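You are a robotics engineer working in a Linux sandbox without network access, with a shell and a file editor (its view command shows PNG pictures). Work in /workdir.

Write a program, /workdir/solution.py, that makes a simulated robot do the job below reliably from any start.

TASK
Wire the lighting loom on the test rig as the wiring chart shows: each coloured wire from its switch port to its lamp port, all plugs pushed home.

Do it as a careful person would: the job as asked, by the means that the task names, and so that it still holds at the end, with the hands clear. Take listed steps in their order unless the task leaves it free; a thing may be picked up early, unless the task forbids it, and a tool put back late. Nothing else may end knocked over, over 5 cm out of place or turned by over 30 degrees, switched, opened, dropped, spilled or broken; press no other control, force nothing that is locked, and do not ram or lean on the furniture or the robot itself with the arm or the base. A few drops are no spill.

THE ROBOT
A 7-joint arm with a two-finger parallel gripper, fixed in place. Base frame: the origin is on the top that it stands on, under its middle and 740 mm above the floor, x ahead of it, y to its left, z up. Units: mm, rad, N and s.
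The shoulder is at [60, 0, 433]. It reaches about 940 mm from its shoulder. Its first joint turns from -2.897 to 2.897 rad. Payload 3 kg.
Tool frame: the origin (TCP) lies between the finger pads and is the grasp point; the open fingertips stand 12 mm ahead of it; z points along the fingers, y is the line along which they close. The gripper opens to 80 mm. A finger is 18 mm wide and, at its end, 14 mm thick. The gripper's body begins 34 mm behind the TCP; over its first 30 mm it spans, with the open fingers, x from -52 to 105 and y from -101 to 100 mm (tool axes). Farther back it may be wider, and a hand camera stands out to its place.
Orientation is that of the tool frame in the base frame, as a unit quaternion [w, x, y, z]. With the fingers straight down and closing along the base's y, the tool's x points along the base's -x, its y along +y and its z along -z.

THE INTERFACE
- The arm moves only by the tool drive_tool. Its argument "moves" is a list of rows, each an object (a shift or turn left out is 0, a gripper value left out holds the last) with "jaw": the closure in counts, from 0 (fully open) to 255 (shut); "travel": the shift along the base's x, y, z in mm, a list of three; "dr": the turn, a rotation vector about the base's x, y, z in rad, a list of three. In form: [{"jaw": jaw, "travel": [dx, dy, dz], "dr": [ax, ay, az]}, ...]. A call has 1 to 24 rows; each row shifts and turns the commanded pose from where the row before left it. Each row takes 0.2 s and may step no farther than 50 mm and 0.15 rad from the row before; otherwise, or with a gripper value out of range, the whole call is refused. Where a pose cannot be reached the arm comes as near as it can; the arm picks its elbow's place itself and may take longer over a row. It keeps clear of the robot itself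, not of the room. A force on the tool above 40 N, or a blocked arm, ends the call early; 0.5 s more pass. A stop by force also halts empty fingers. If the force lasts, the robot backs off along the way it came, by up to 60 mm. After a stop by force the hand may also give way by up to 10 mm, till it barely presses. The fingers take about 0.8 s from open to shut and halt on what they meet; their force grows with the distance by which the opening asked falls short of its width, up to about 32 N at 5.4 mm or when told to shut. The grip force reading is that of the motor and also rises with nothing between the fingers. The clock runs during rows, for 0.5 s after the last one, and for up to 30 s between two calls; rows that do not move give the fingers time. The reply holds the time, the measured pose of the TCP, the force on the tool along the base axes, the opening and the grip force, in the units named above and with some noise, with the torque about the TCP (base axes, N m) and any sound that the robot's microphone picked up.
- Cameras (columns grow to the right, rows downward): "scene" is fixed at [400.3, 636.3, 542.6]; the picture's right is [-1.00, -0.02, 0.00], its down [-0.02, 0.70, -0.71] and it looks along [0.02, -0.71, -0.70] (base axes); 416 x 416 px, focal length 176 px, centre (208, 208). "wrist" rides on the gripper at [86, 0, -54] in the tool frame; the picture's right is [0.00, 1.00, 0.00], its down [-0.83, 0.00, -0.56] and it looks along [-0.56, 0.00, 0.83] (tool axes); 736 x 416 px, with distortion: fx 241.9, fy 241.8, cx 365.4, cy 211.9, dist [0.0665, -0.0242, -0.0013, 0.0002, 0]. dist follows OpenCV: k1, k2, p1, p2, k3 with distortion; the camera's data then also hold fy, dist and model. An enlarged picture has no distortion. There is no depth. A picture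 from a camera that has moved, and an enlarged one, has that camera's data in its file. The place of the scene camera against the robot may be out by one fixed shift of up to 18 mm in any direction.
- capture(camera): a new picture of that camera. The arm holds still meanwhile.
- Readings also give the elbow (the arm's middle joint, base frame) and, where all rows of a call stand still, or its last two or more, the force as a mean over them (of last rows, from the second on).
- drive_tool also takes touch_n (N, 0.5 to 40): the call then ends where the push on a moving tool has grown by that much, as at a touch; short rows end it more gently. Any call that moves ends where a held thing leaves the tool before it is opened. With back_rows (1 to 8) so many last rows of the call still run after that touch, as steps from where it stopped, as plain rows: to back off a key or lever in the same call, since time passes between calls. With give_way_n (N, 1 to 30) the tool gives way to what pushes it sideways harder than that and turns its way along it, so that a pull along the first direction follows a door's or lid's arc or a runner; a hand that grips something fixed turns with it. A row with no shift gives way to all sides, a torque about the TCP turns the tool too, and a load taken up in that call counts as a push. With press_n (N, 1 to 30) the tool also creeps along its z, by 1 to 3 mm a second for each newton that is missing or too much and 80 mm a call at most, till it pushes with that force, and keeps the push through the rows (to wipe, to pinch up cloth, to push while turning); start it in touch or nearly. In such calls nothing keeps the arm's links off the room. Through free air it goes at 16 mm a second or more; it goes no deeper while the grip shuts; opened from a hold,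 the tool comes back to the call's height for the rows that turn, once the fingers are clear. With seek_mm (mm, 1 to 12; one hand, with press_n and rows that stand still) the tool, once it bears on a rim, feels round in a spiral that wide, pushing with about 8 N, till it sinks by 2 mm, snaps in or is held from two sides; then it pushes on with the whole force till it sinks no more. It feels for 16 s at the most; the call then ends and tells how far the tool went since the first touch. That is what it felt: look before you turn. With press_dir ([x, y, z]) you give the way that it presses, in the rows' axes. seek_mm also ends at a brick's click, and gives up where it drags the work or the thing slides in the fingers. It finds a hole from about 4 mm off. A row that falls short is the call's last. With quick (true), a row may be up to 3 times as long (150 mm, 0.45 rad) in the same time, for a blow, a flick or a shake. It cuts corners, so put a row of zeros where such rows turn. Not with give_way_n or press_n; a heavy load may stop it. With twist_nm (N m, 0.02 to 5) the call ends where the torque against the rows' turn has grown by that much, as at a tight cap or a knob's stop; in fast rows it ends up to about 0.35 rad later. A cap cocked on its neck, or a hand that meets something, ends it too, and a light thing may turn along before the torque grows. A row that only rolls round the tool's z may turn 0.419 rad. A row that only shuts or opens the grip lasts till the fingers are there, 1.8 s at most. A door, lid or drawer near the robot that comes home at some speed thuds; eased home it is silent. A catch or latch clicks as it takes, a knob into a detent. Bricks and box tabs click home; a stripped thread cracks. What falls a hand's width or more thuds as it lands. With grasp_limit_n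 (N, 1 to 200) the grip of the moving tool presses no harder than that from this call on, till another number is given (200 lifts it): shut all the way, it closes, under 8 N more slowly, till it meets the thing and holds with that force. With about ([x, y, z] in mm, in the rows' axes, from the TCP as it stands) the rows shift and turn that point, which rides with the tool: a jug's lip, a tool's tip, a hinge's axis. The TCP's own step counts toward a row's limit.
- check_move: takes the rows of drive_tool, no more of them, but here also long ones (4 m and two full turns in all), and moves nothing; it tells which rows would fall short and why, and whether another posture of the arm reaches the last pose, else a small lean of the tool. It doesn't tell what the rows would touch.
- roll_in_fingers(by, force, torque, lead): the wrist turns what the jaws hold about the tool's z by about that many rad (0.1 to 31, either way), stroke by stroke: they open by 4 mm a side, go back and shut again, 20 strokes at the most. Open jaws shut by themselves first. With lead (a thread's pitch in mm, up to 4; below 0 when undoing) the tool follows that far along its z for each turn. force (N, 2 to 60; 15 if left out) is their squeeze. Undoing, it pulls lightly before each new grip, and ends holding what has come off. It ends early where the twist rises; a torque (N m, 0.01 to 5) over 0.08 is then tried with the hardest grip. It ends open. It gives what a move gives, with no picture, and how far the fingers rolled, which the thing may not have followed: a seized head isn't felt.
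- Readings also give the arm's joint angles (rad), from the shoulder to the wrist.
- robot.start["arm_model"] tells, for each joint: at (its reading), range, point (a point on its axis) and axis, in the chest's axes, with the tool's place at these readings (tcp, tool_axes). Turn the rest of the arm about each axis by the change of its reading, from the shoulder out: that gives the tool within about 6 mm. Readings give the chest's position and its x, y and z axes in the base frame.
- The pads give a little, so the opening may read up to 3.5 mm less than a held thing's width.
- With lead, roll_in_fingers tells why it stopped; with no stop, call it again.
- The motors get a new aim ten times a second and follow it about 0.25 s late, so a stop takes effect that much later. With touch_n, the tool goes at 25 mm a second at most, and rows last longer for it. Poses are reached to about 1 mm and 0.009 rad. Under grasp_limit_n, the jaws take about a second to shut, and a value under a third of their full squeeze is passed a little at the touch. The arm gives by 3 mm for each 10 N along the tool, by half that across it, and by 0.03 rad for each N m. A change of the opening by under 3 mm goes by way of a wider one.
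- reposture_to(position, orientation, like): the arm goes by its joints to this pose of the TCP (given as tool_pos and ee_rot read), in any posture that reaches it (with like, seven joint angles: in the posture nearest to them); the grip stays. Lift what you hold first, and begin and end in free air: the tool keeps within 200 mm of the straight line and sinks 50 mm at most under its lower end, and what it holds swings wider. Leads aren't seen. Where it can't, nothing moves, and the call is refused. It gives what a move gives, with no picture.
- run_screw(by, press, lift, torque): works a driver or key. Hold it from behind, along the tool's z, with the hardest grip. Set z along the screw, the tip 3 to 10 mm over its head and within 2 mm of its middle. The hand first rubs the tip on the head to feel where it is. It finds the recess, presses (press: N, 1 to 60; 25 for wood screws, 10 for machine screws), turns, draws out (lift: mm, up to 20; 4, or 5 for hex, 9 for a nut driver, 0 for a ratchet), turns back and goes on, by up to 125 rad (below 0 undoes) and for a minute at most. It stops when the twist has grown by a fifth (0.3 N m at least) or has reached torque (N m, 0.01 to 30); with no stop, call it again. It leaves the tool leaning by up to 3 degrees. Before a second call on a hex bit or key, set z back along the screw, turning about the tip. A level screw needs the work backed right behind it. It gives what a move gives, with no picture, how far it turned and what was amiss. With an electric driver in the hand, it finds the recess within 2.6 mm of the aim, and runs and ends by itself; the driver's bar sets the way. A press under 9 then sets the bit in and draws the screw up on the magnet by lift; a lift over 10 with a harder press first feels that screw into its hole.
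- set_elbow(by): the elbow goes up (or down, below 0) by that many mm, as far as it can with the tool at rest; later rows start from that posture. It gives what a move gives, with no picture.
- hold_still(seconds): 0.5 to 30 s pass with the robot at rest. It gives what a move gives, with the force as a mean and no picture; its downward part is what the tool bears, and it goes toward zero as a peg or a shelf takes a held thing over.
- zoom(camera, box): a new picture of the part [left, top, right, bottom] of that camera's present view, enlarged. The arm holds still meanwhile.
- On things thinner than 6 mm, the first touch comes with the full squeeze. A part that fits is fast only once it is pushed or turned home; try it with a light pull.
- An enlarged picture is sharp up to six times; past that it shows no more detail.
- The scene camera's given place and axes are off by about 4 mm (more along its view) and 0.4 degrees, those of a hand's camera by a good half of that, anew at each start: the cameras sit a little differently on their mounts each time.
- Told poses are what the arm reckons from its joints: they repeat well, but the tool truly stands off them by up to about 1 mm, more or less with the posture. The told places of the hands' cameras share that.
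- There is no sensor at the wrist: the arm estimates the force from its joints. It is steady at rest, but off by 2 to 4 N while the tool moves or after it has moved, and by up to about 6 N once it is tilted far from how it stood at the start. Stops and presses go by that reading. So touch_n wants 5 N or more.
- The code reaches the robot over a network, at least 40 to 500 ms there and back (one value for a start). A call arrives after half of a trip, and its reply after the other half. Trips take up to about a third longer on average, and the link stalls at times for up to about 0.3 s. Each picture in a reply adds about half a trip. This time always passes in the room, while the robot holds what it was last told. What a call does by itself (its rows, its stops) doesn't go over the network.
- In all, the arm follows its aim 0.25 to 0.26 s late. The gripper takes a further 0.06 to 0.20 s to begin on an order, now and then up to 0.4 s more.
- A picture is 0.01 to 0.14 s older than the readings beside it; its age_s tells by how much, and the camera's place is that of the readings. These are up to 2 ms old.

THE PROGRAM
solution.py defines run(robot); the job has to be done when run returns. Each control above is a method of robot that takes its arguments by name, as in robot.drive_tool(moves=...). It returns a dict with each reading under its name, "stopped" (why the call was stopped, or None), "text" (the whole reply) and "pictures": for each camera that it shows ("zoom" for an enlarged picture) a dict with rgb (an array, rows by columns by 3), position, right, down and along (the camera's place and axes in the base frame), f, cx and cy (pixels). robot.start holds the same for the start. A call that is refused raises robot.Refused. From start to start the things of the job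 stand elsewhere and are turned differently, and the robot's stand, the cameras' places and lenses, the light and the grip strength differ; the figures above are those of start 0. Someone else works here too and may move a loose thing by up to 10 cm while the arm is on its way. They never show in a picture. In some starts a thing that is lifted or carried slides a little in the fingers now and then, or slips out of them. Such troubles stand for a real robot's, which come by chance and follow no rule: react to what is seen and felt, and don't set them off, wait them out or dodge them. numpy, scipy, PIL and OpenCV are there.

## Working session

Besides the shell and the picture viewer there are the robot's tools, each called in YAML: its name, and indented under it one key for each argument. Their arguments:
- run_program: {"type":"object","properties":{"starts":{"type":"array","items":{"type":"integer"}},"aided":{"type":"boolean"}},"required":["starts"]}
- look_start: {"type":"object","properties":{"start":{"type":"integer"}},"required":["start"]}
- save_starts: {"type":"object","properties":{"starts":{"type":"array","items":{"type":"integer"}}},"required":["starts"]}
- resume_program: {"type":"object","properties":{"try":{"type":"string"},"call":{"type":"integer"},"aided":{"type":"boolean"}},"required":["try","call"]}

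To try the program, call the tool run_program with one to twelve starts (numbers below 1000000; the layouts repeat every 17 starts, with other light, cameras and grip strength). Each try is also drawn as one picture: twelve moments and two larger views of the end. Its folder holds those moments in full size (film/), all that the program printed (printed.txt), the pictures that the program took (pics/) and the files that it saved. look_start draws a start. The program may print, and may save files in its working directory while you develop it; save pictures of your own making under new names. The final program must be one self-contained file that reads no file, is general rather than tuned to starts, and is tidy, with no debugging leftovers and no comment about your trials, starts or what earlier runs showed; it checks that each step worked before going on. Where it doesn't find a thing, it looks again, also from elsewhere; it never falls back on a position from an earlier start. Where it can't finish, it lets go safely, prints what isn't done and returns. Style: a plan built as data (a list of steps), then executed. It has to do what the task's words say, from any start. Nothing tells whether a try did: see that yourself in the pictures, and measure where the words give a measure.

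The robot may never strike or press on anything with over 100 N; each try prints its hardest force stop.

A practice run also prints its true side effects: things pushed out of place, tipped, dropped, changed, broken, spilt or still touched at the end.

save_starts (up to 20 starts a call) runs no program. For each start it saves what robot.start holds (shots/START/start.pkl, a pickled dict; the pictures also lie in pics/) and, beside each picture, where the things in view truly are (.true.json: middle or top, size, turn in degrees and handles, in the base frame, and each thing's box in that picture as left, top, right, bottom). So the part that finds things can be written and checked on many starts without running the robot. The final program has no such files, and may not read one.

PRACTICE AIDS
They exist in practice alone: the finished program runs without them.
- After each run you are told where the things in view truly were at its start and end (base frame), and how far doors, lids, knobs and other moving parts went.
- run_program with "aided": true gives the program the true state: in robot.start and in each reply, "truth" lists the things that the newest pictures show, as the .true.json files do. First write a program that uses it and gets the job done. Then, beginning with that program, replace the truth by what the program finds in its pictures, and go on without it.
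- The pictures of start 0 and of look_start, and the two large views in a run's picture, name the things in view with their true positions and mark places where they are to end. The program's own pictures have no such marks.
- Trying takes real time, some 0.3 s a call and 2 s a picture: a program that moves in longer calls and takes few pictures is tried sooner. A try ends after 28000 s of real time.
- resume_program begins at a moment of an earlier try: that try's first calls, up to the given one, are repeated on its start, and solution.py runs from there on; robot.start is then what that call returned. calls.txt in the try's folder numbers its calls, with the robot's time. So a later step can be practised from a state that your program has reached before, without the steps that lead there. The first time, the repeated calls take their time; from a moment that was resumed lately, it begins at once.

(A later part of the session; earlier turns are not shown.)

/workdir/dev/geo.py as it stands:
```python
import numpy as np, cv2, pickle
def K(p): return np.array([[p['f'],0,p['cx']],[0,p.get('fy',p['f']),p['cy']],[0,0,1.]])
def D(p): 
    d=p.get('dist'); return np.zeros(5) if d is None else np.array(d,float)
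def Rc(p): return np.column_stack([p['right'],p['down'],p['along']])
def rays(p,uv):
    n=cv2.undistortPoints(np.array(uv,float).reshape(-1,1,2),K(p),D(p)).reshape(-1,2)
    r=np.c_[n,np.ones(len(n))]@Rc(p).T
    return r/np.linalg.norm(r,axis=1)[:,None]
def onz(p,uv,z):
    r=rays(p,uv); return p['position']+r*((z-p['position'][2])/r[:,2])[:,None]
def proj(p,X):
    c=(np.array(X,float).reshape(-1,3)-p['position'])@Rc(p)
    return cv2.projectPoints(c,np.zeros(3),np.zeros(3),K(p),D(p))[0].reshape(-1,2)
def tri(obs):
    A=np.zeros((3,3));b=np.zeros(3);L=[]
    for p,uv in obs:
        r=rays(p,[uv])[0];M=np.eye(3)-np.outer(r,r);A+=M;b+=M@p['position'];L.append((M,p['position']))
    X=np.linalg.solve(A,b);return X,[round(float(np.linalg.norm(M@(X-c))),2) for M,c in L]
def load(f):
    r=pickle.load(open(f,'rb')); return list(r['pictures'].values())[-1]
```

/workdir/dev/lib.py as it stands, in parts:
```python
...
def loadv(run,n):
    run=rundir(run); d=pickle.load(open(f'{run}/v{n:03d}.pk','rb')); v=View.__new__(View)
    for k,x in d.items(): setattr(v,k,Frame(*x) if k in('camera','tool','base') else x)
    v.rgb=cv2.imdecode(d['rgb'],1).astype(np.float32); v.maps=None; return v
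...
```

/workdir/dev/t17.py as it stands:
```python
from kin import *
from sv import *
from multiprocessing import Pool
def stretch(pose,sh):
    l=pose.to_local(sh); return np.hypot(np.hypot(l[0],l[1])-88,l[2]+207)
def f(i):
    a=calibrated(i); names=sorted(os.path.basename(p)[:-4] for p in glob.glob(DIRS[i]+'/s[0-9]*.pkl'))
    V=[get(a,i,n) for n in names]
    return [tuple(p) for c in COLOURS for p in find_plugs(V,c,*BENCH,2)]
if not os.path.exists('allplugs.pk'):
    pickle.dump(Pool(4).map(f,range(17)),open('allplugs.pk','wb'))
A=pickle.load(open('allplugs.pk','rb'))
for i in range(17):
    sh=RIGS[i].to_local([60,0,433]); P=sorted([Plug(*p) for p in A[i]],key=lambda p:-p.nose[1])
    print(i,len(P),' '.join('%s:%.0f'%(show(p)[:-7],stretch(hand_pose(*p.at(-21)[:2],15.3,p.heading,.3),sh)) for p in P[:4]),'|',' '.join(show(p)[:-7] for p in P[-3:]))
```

```bash
cd /workdir/dev && ls plugs*.pk | wc -l; nproc; python3 - <<'E'
import pickle
pickle.dump([pickle.load(open(f'plugs{i}.pk','rb')) for i in range(17)],open('allplugs.pk','wb'))
E
python3 t17.py
```

```text
17
2
0 14 blu(-51,317,5.1 h20 :704 blu(-38,276,5.4 h20 :672 bla(-32,184,4.2 h2:609 bla(-31,142,4.2 h2:573 | red(-56,-213,4.8 h-0 ora(-60,-305,5.2 h-23 ora(-77,-344,5.1 h-31 
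1 14 blu(-136,269,4.6 h27:715 blu(-120,232,5.0 h24:682 whi(-53,169,6.8 h-1:654 bla(-122,162,4.3 h5:638 | ora(-178,-204,4.1 h2 red(-49,-216,3.9 h16 ora(-183,-253,4.0 h7 
2 14 blu(-76,305,6.3 h19 :752 blu(-64,264,7.0 h19 :715 bla(-63,190,6.2 h24:640 bla(-48,151,6.2 h25 :605 | red(-87,-229,7.9 h-16 ora(-65,-278,7.9 h-16 ora(-76,-319,7.8 h-17 
3 14 blu(-78,311,8.3 h27 :698 blu(-60,273,8.3 h27 :669 bla(-41,201,7.2 h16 :618 bla(-27,161,6.7 h9:594 | gre(-76,-146,7.4 h-29  ora(-68,-241,6.5 h-5 ora(-72,-283,6.5 h-5
4 14 bla(-29,199,3.6 h-36:687 bla(-54,165,3.5 h-36:651 blu(-188,161,3.9 h5:588 blu(-189,117,4.3 h26 :526 | red(-82,-213,3.9 h-35 ora(-101,-290,4.0 h16 ora(-89,-331,4.1 h16
5 14 blu(-66,285,6.0 h11 :717 blu(-58,244,5.4 h12 :678 bla(-111,170,4.5 h-7:631 bla(-130,145,4.3 h0:600 | gre(-30,-134,4.4 h10 ora(-122,-255,4.7 h-14 ora(-131,-296,4.6 h-14
6 14 blu(-62,257,3.1 h8:693 blu(-57,215,3.1 h9:656 bla(-99,162,2.3 h18:591 bla(-84,123,2.0 h18:558 | red(-64,-229,2.8 h-7  ora(-56,-292,3.0 h-20  ora(-70,-332,2.9 h-21 
7 14 blu(-157,239,6.0 h-1:626 blu(-157,197,6.0 h-0:586 bla(-160,113,5.0 h-18:531 whi(-39,103,7.8 h-33:571 | red(-90,-201,5.3 h-36 ora(-163,-265,5.0 h13 ora(-153,-306,4.9 h13
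8 14 blu(-74,249,8.0 h-24 :742 blu(-92,211,7.8 h-26:704 bla(-120,160,7.6 h6 :615 whi(-36,127,9.5 h-10:625 | red(-46,-228,7.1 h-4 ora(-50,-312,6.5 h-19  ora(-63,-353,6.1 h-20 
9 14 blu(-142,269,3.4 h33:669 blu(-129,230,4.1 h29 :637 bla(-38,204,2.9 h6:652 bla(-30,163,2.8 h11 :611 | red(-34,-231,3.8 h14 ora(-50,-296,3.8 h7 ora(-44,-338,3.5 h6
10 14 blu(-114,276,5.3 h10:657 blu(-109,235,5.6 h10 :621 bla(-38,212,4.5 h-27:661 bla(-57,175,4.3 h-27:621 | red(-111,-213,5.4 h-14 ora(-58,-272,5.7 h3 ora(-55,-314,5.4 h3
11 14 blu(-101,257,5.7 h-2 :693 blu(-104,215,5.4 h-3:654 bla(-63,163,4.7 h-13:625 bla(-72,122,4.7 h-13:585 | red(-92,-226,4.2 h3 ora(-79,-301,4.2 h-18  ora(-91,-342,3.9 h-21 
12 14 blu(-59,274,7.2 h30 :707 blu(-35,238,7.1 h29:677 bla(-119,156,6.9 h-7 :631 bla(-119,114,6.4 h-2:586 | red(-38,-215,6.4 h-6  ora(-80,-314,6.6 h-17  ora(-91,-355,6.2 h-17 
13 14 blu(-131,239,4.5 h-17:662 bla(-31,207,2.8 h-12:650 blu(-149,202,4.8 h-10 :616 bla(-43,166,2.7 h-13:611 | red(-47,-207,2.8 h-12 ora(-77,-303,3.1 h-8 ora(-82,-346,2.7 h-7
14 14 blu(-59,259,4.1 h-1:710 blu(-61,217,4.2 h-2:670 bla(-114,161,3.6 h-10:620 bla(-121,120,3.8 h-10:581 | red(-141,-196,4.4 h35 ora(-58,-266,4.3 h8 ora(-52,-308,4.0 h7
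15 14 blu(-176,238,6.7 h29:601 bla(-45,226,5.8 h-26:678 blu(-152,205,6.4 h38:569 bla(-64,189,5.7 h-27:639 | red(-33,-226,6.1 h19 ora(-129,-269,6.4 h20 ora(-115,-309,6.1 h19
16 14 blu(-38,265,5.0 h-15 :729 blu(-55,225,5.0 h-24:699 bla(-62,180,3.8 h-29:662 bla(-81,142,3.6 h-32:628 | red(-72,-205,3.6 h-7  ora(-43,-297,3.3 h-0 ora(-42,-339,2.9 h-1
```

```bash
cd /workdir && grep -v "survey\|port \[\|! None snap\|pushed snap" runs/012_start3/log.txt | cut -c1-150 | sed 's/  */ /g' | tail -n +5
```

```text
[14] ===== white SWITCH 4 45.0 [ 2.4 -1.3 -2.3 0.9 -0.6 1.3 1.4]
[17] inspect whi(-51,115,6.8 h5 p0.01) whi(-52,73,6.5 h-2 p0.00)
[17] grip leaning cost 0.0 [-21. 0. 9.8] skew 0.00 lean 0.30 20.0 None refused 0
[18] TROUBLE plug the white wire into SWITCH 4 the hand did not get where it was sent
[18] ===== white SWITCH 4 70.3 [ 2.2 -0.8 -2.7 1.9 -1.2 0.7 2.1]
[21] inspect whi(-51,115,6.8 h5 p0.02) whi(-52,72,6.7 h-2 p0.01)
[21] grip leaning cost 0.0 [-21. 0. 9.8] skew 0.00 lean 0.30 20.0 None refused 0
[22] TROUBLE plug the white wire into SWITCH 4 the hand did not get where it was sent
[22] ===== white SWITCH 4 85.5 [ 2.2 -0.8 -2.6 2. -1.2 0.7 2.1]
[25] inspect whi(-52,72,6.3 h-2 p0.01) whi(-50,115,6.4 h4 p0.01)
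[25] grip upright cost 3.0 [-21. -0. 7.7] skew 0.00 lean 0.00 20.0 None refused 0
[26] shut 10.3 [ 0.3 -0. -0.7] [-2.3 -0.4 1.9]
[26] RELOCATE whi(-52,73,8.1 h0 p0.00)
[29] inspect whi(-52,74,6.6 h-1 p0.01) whi(-50,114,7.1 h3 p0.01)
[29] grip leaning cost 0.0 [-21. -0. 9.8] skew 0.00 lean 0.30 20.0 None refused 0
[30] TROUBLE plug the white wire into SWITCH 4 the hand did not get where it was sent
[30] ===== white SWITCH 4 125.0 [ 2.2 -0.8 -2.7 1.9 -1.2 0.7 2.1]
[33] inspect whi(-52,74,6.9 h-1 p0.01) whi(-50,114,7.5 h3 p0.01)
[33] grip upright cost 3.0 [-21. 0. 7.7] skew 0.00 lean 0.00 20.0 None refused 0
[34] shut 10.3 [ 0.1 -0.1 -0.2] [-0.4 -1.3 2.1]
[34] RELOCATE whi(-52,74,7.5 h0 p0.00)
[37] inspect whi(-50,114,7.0 h3 p0.01) whi(-52,76,6.6 h0 p0.01)
[37] grip leaning cost 0.0 [-21. -0. 9.8] skew 0.00 lean 0.30 20.0 None refused 0
[38] shut 9.9 [1. 0.7 0.4] [ 0.2 -0.6 2.9]
[38] roll -0.15
[39] ===== white HEADLAMP: LOW 185.0 [ 2. -0.8 -2.6 2. -1.2 0.8 1.9]
[42] inspect whi(-49,115,7.3 h-5 p0.01)
[42] grip leaning cost 0.0 [-21. -0. 9.8] skew 0.00 lean 0.30 20.0 None refused 0
[43] shut 9.9 [-0. 0.5 0.9] [-1.9 -0.7 0.5]
[44] ===== black HEADLAMP: EARTH 218.1 [ 2.4 -1.3 -2.5 1.1 -1.2 1. 1.7]
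[47] inspect bla(-3,171,5.5 h-20 p0.03) bla(-34,202,5.9 h-4 p0.04)
[47] grip leaning cost 1.7 [-21. 0. 9.8] skew 0.00 lean 0.30 20.0 [ 12. -16. 0.] refused 0
[48] shut 9.9 [ 0.3 -0.3 1.7] [-1.1 -2.2 5. ]
[49] ===== black SWITCH 1 253.4 [ 2.3 -1.2 -2.5 1.3 -1.2 0.9 1.8]
[52] inspect bla(-0,174,3.5 h-19 p0.02)
[52] grip wire cost 8.0 [-73.5 -5.2 7.7] skew 0.00 lean 0.00 12 None refused 0
[53] shut 0.0 [1.3 0. 2.6] [0.6 0.9 5.6]
[53] TROUBLE plug the black wire into SWITCH 1 the fingers missed the black plug
[53] ===== black SWITCH 1 273.3 [ 2.2 -1.3 -2.3 1.4 -1. 1. 1.8]
[56] inspect bla(1,173,2.9 h-20 p0.07)
[56] TROUBLE plug the black wire into SWITCH 1 the black plug is out of reach
[56] ===== black SWITCH 1 279.5 [ 1.9 -1.2 -2.2 1.6 -1. 1. 1.6]
[59] inspect bla(1,173,3.9 h-19 p-0.01)
[59] grip wire cost 9.0 [-81.4 -5.7 7.7] skew 0.00 lean 0.00 12 [-4. -4. 0.] refused 0
[60] recheck 0.0 [0. 0. 0.]
[60] TROUBLE plug the black wire into SWITCH 1 the black plug has moved
[60] ===== black SWITCH 1 292.8 [ 2.1 -1.3 -2.3 1.4 -1.1 1. 1.8]
[63] inspect bla(2,173,2.7 h-18 p-0.05)
[63] grip wire cost 9.3 [-91.1 -10.4 7.7] skew 0.00 lean 0.00 12 [ 4. -4. 0.] refused 0
[64] recheck 0.0 [0. 0. 0.]
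[64] TROUBLE plug the black wire into SWITCH 1 the black plug has moved
[64] ===== blue HEADLAMP: HIGH 304.4 [ 2.1 -1.3 -2.3 1.4 -1.1 1. 1.7]
[67] inspect blu(-78,311,5.8 h26 p-0.05) blu(-59,273,5.2 h25 p-0.05)
[67] grip leaning cost 0.0 [-21. 0. 9.8] skew 0.00 lean 0.30 20.0 None refused 0
[68] shut 10.3 [ 0.6 0. -0. ] [-1.5 -0.4 0.7]
[68] TROUBLE plug the blue wire into HEADLAMP: HIGH HEADLAMP: HIGH is out of reach
[68] ===== blue HEADLAMP: HIGH 333.7 [ 2.6 -1.4 -2.5 0.8 -1. 1.1 1.7]
[71] inspect blu(-72,301,6.3 h8 p-0.01) blu(-60,272,6.3 h23 p0.01)
[71] grip leaning cost 0.8 [-21. 0. 9.8] skew 0.15 lean 0.30 23.6 None refused 1
[72] shut 10.3 [ 0.4 0.1 -0.2] [-1.7 -0.6 1.9]
[73] pushed [-4.9 -1.4 -0.2] [-11. -1.6 1.5] 10.3
[73] pushed [-2. -1.6 0.7] [-12.4 1.4 1.1] 10.3
[73] ===== blue SWITCH 2 387.9 [ 2.6 -1.4 -2.6 0.8 -1.1 1. 1.7]
[76] inspect blu(-51,273,5.5 h31 p-0.03)
[76] grip leaning cost 1.0 [-21. 0. 9.8] skew 0.00 lean 0.30 20.0 [-4. -8. 0.] refused 0
[77] shut 9.9 [0.4 0.1 0.1] [-0.7 -0.5 2.8]
[78] ===== red SWITCH 6 424.2 [ 2.1 -0.9 -2.6 1.8 -1.3 0.7 2. ]
[81] inspect red(-144,-64,6.1 h3 p0.02) red(-188,-104,6.8 h-3 p-0.02)
[81] grip leaning cost 4.6 [-21. -0. 9.8] skew 0.15 lean 0.30 23.6 None refused 1
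[82] shut 9.9 [-0.5 -0.1 1.1] [ 0.1 -1.9 5.4]
[83] ===== red TAIL LAMP: STOP 458.6 [ 1.2 -1.5 -2. 2.3 -2. 1.3 2. ]
[86] inspect red(-184,-108,6.5 h2 p0.02)
[86] grip leaning cost 1.7 [-21. 0. 9.8] skew 0.30 lean 0.30 27.2 None refused 4
[87] shut 10.3 [ 0.2 -0.2 -0.2] [-0.8 -0.3 2.1]
[88] ===== yellow SWITCH 3 496.7 [ 0.7 -1.3 -2.1 2.7 -2.2 1.2 1.9]
[91] inspect yel(-30,-44,5.7 h38 p-0.01) yel(-60,-11,6.3 h42 p-0.00)
[91] grip leaning cost 1.2 [-21. 0. 9.8] skew -0.15 lean 0.30 23.6 [0. 0. 0.] refused 0
[92] shut 9.9 [ 0.2 -0. -0.2] [-0.8 0.3 1.3]
[93] ===== yellow TAIL LAMP: TAIL 533.1 [ 1.5 -1.5 -1.9 2. -1.9 1.3 2. ]
[96] inspect yel(-24,-48,6.1 h16 p-0.00)
[96] grip wire cost 8.2 [-60.1 8.3 7.7] skew 0.00 lean 0.00 12 [0. 0. 0.] refused 1
[97] shut 1.5 [-0.2 0.2 0.2] [-1.1 0.2 1.9]
[97] RELOCATE yel(-37,-44,7.5 h0 p0.00)
[97] ! FORCE7 53N None [-81.6 -55.5 12.5] [-2.9 -1.1 2.8]
[100] inspect
[100] ! None thud [-119.7 -239.6 189.7] [-1.1 -0.8 1.1]
[108] inspect yel(-180,-243,8.7 h-129 p-0.01)
[108] grip upright cost 4.8 [-21.1 0. 7.5] skew 0.00 lean 0.00 16.0 None refused 0
[109] shut 10.3 [ 0.1 -0.2 -0.2] [-1.4 -0. 1.4]
[109] RELOCATE yel(-100,-177,7.5 h0 p0.00)
[112] inspect yel(-110,-192,6.2 h-55 p-0.03)
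[112] grip upright cost 4.0 [-21. -0. 7.7] skew 0.00 lean 0.00 20.0 None refused 2
[113] shut 10.3 [-0.3 -0.3 -0.2] [-1.9 -0.6 1.1]
[113] RELOCATE yel(-128,-162,7.5 h0 p0.00)
[116] inspect yel(-132,-179,5.8 h-53 p-0.02)
[116] grip upright cost 4.0 [-21. -0. 7.7] skew 0.00 lean 0.00 20.0 None refused 4
[117] shut 10.3 [-0. -0.5 0.7] [-1.9 0.3 3.1]
[117] RELOCATE yel(-130,-165,7.5 h0 p0.00)
[117] TROUBLE plug the yellow wire into TAIL LAMP: TAIL no good grip was had on the yellow plug
[117] ===== yellow TAIL LAMP: TAIL 686.0 [ 1.5 -0.7 -2.4 2.6 -1.6 0.5 -0.8]
[120] inspect yel(-137,-178,6.0 h-54 p-0.02)
[120] grip upright cost 4.0 [-21. -0. 7.7] skew 0.00 lean 0.00 20.0 None refused 6
[121] shut 10.3 [-0.3 0.1 0.2] [-1.3 -1.1 0.8]
[121] RELOCATE yel(-131,-164,7.5 h0 p0.00)
[124] inspect yel(-136,-179,6.0 h-54 p-0.03)
[124] grip upright cost 4.0 [-21. -0. 7.7] skew 0.00 lean 0.00 20.0 None refused 4
[125] shut 10.3 [-0.1 -0.5 -0.2] [-2. -0.1 2.1]
[125] RELOCATE yel(-130,-161,7.6 h0 p0.00)
[128] inspect yel(-135,-175,5.7 h-53 p-0.03)
[128] grip wire cost 8.7 [-60.1 2.6 12.6] skew 0.00 lean 0.00 12 [-8. 0. 0.] refused 2
[129] shut 0.0 [ 0.2 0.7 -0. ] [-1.6 0.5 5. ]
[129] TROUBLE plug the yellow wire into TAIL LAMP: TAIL the fingers missed the yellow plug
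[129] ===== yellow TAIL LAMP: TAIL 788.4 [ 1.7 -0.7 -2.4 2.5 -1.5 0.5 0.2]
[132] inspect yel(-138,-181,6.5 h-70 p-0.02)
[132] grip wire cost 8.7 [-55.1 -1.6 10.7] skew 0.00 lean 0.00 12 [ 0. -4. 0.] refused 0
[133] shut 1.1 [-0.2 -0.3 0.3] [-1.1 -0.4 1.9]
[133] RELOCATE yel(-129,-162,7.5 h0 p0.00)
[136] inspect yel(-148,-186,6.3 h-66 p-0.02)
[136] grip wire cost 8.0 [-55.8 -0.4 11.3] skew 0.00 lean 0.00 12 [0. 0. 0.] refused 2
[137] shut 0.0 [ 0.3 -0.2 -0.3] [-1.6 -0.7 1.6]
[137] TROUBLE plug the yellow wire into TAIL LAMP: TAIL the fingers missed the yellow plug
[137] ===== yellow TAIL LAMP: TAIL 852.9 [ 1.7 -0.7 -2.4 2.6 -1.6 0.4 0.2]
[140] inspect yel(-149,-187,6.3 h-76 p-0.00)
[140] grip upright cost 4.0 [-21. -0. 7.7] skew 0.00 lean 0.00 20.0 None refused 0
[141] shut 10.6 [-0.2 -0.1 0.1] [-1.6 0.9 2. ]
[141] RELOCATE yel(-138,-159,7.5 h0 p0.00)
[144] inspect yel(-145,-174,6.0 h-57 p-0.03)
[144] grip upright cost 4.0 [-21. -0. 7.7] skew 0.00 lean 0.00 20.0 None refused 4
[145] shut 10.3 [ 0. -0.4 0.2] [-0.3 0.6 2.1]
[145] RELOCATE yel(-126,-163,7.6 h0 p0.00)
[148] inspect yel(-128,-178,6.3 h-53 p-0.03)
[148] grip wire cost 8.2 [-54.5 -0.1 12.6] skew 0.00 lean 0.00 12 [ 0. -4. 0.] refused 4
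[149] shut 0.0 [ 0.2 -0.3 -0.5] [-1.8 -0. 1.5]
[149] TROUBLE plug the yellow wire into TAIL LAMP: TAIL the fingers missed the yellow plug
[149] ===== green SWITCH 5 953.3 [ 1.6 -0.7 -2.4 2.5 -1.5 0.5 0. ]
[152] inspect gre(-90,-99,6.8 h11 p-0.00) gre(-76,-147,6.5 h-26 p-0.03)
[152] grip leaning cost 1.7 [-21. 0. 9.8] skew 0.15 lean 0.30 23.6 [ 0. -8. 0.] refused 0
[153] shut 9.9 [-0.6 -0. 0.3] [-2.4 -0. 0.6]
[154] ===== green INDICATOR: LEFT 992.4 [ 1.3 -1.5 -1.9 2.2 -2. 1.3 2. ]
[157] inspect gre(-78,-180,6.0 h-48 p-0.02)
[157] grip wire cost 8.9 [-78.3 0.4 13. ] skew 0.00 lean 0.00 12 [ 0. -4. 0.] refused 13
[158] shut 1.5 [ 0.1 -0.6 0.3] [-1.8 -0.3 1.7]
[158] RELOCATE gre(-65,-170,7.4 h0 p0.00)
[158] ! TOUCH7 None [-141.8 -163.9 24.1] [-1.8 -0.3 1.6]
[161] inspect gre(-69,-191,6.2 h-30 p-0.02)
[161] grip leaning cost 2.2 [-21. 0. 9.8] skew 0.45 lean 0.30 30.8 None refused 4
[162] shut 9.9 [-0.2 -0.2 0.1] [-1.1 0.2 1.7]
[163] ! TOUCH13 snap [ -22.7 -305.6 49.7] [-2.6 -0.8 1.5]
[163] ===== orange INDICATOR: RIGHT 1067.1 [ 0.4 -1.3 -2.1 2.8 -2.3 1.2 1.8]
[166] inspect ora(-73,-283,6.2 h-5 p0.01) ora(-69,-241,6.7 h-5 p0.02)
[166] grip leaning cost 1.5 [-21. 0. 9.8] skew 0.00 lean 0.30 20.0 [-16. 0. 0.] refused 0
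[167] shut 9.9 [ 0.3 -0.1 0.5] [-1.1 0.4 2.3]
```

```bash
cd /workdir && grep -v "survey\|port \[\|! None snap\|pushed snap" runs/012_start7/log.txt | cut -c1-150 | sed 's/  */ /g' | sed -n '5,75p' | grep -v "=====\|blu"; cd dev; cat sheet.py; python3 - <<'E'
from lib import *
ims=[loadv('12:3',n).rgb.astype(np.uint8) for n in (95,97,98,99)]+[loadv('12:0',n).rgb.astype(np.uint8) for n in (119,120)]
cv2.imwrite('/tmp/a.png',np.vstack([np.hstack(ims[k:k+2]) for k in (0,2,4)])[...,::-1])
E
```

```text
[17] inspect ora(-153,-306,5.2 h13 p0.02) ora(-163,-265,5.4 h13 p0.03)
[17] grip upright cost 3.0 [-21. 0. 7.7] skew 0.00 lean 0.00 20.0 None refused 23
[18] shut 10.4 [0.4 0. 0.5] [ 0.1 -4.2 0.8]
[18] RELOCATE ora(-113,-300,7.5 h0 p0.00)
[21] inspect ora(-114,-298,5.7 h7 p0.01) ora(-160,-264,6.0 h3 p0.02)
[21] grip leaning cost 0.8 [-21. -0. 9.8] skew 0.15 lean 0.30 23.6 None refused 1
[22] shut 10.3 [ 0.6 0.4 -0.2] [-0.8 -1.5 0.6]
[26] inspect ora(-149,-238,5.7 h45 p0.01)
[26] grip leaning cost 0.0 [-21. -0. 9.8] skew 0.00 lean 0.30 20.0 None refused 0
[27] shut 10.2 [ 0. -0.2 -0. ] [-0.3 -1.1 0.7]
[31] inspect gre(-76,-65,5.1 h-12 p0.02) gre(-87,-74,5.7 h-8 p0.05)
[31] grip leaning cost 28.1 [-21. 0. 9.8] skew 0.30 lean 0.30 27.2 [16. 8. 0.] refused 5
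[32] recheck 0.68 [-18.4 -4.6 14.9]
[32] ! TOUCH4 None [-97.4 -60.8 25.4] [-0.5 -3. 3.2]
[32] shut 0.0 [-0.6 -0.4 10.1] [-0.9 -1.3 2.7]
[32] TROUBLE plug the green wire into SWITCH 5 the fingers missed the green plug
[35] inspect gre(-87,-72,5.9 h-7 p0.04) gre(-77,-58,5.7 h-9 p0.02)
[35] grip leaning cost 27.2 [-21. 0. 9.8] skew 0.15 lean 0.30 23.6 [ 0. 16. 0.] refused 3
[36] ! TOUCH4 None [-97.6 -55.2 25.3] [-0.1 -1.1 0.7]
[36] shut 0.0 [-0.4 -0.1 10.2] [ 0. -1.3 0.8]
[36] TROUBLE plug the green wire into SWITCH 5 the fingers missed the green plug
[39] inspect gre(-88,-71,5.8 h-6 p0.02) gre(-77,-58,5.6 h-8 p0.01)
[39] grip upright cost 29.6 [-21. 0. 7.7] skew 0.00 lean 0.00 20.0 [ 8. 16. 0.] refused 2
[40] ! TOUCH4 None [-97.3 -54.3 23.4] [ 0.6 -1.9 0.7]
[40] shut 0.0 [ 0.1 0.4 10.5] [ 0.6 -1.8 1.5]
[40] TROUBLE plug the green wire into SWITCH 5 the fingers missed the green plug
[43] inspect gre(-77,-57,5.9 h-7 p0.02) gre(-87,-71,6.1 h-5 p0.03)
[43] grip leaning cost 27.3 [-21. -0. 9.8] skew 0.15 lean 0.30 23.6 [ 8. 16. 0.] refused 5
[44] ! TOUCH4 None [-98.1 -54.1 25.3] [ 0.3 -1.3 0.6]
[44] shut 0.0 [-0.6 0.4 10.2] [-0.6 -2.8 2.2]
[44] TROUBLE plug the green wire into SWITCH 5 the fingers missed the green plug
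[47] inspect gre(-87,-70,6.3 h-4 p0.03) gre(-76,-56,5.4 h-6 p0.01)
[47] grip wire cost 9.8 [-54.7 -0.2 7.7] skew 0.00 lean 0.00 12 None refused 0
[48] shut 2.4 [0.4 0.4 2.1] [ 0.5 -0.9 6.4]
[48] RELOCATE gre(-79,-93,7.5 h0 p0.00)
[51] inspect gre(-79,-91,6.2 h2 p0.01) gre(-76,-56,6.0 h-4 p0.02)
[51] grip leaning cost 0.0 [-21. 0. 9.8] skew 0.00 lean 0.30 20.0 None refused 0
[52] shut 10.1 [-0.4 -0.4 0.3] [-1.2 -2.6 0.1]
[56] inspect bla(-161,67,5.0 h-5 p0.04) bla(-160,113,3.9 h-18 p-0.00)
[56] grip upright cost 6.1 [-21. 0. 7.7] skew 0.15 lean 0.00 23.6 None refused 6
[57] shut 10.3 [-0.2 1.3 2. ] [-0.5 -0.2 4.5]
[57] RELOCATE bla(-217,12,7.5 h0 p0.00)
[60] inspect bla(-171,54,4.7 h-0 p-0.01) bla(-158,113,3.9 h-16 p-0.01)
[63] inspect bla(-172,54,5.9 h-0 p0.01) bla(-160,113,3.7 h-16 p0.00)
[63] grip leaning cost 6.5 [-21. -0. 9.8] skew 0.45 lean 0.30 26.8 None refused 3
[64] recheck 0.84 [-4.3 -1.7 1. ]
[64] shut 10.1 [0.2 0.1 1.7] [-1. -4.4 3.3]
[68] inspect bla(-160,114,5.6 h-11 p0.04)
[68] grip upright cost 9.7 [-9.7 -2. 7.7] skew 0.15 lean 0.00 23.6 [8. 0. 0.] refused 9
[69] shut 10.1 [0.7 2. 2. ] [ 0.3 -0.6 4.7]
[69] RELOCATE bla(-143,165,7.5 h0 p0.00)
[72] inspect bla(-144,171,5.1 h10 p0.03)
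[72] grip leaning cost 1.0 [-21. -0. 9.8] skew 0.00 lean 0.30 16.0 None refused 0
[73] shut 10.3 [0.2 0.4 0.2] [-1.1 -1.1 1.3]
[77] grip leaning cost 10.9 [-16. -0. 9.8] skew 0.45 lean 0.30 26.8 None refused 25
[78] shut 10.1 [1. 0.5 2.5] [-0.5 -3.2 4.6]
[81] grip upright cost 6.9 [-16. 0. 7.7] skew 0.00 lean 0.00 16.0 None refused 2
import sys; sys.path.insert(0,'/workdir/dev')
from geo import *
def sheet(ims,cols,out,labels=None):
    H=max(i.shape[0] for i in ims);W=max(i.shape[1] for i in ims)
    rows=(len(ims)+cols-1)//cols; S=np.zeros((rows*H,cols*W,3),np.uint8)
    for k,i in enumerate(ims):
        y,x=k//cols*H,k%cols*W; S[y:y+i.shape[0],x:x+i.shape[1]]=i
        if labels: cv2.putText(S,str(labels[k]),(x+4,y+16),0,0.55,(255,0,255),2)
    cv2.imwrite(out,S[:,:,::-1])
if __name__=='__main__':
    R=sys.argv[1]; names=sys.argv[4:]
    sheet([load(f'{R}/{n}.pkl')['rgb'] for n in names],int(sys.argv[2]),sys.argv[3],names)
```

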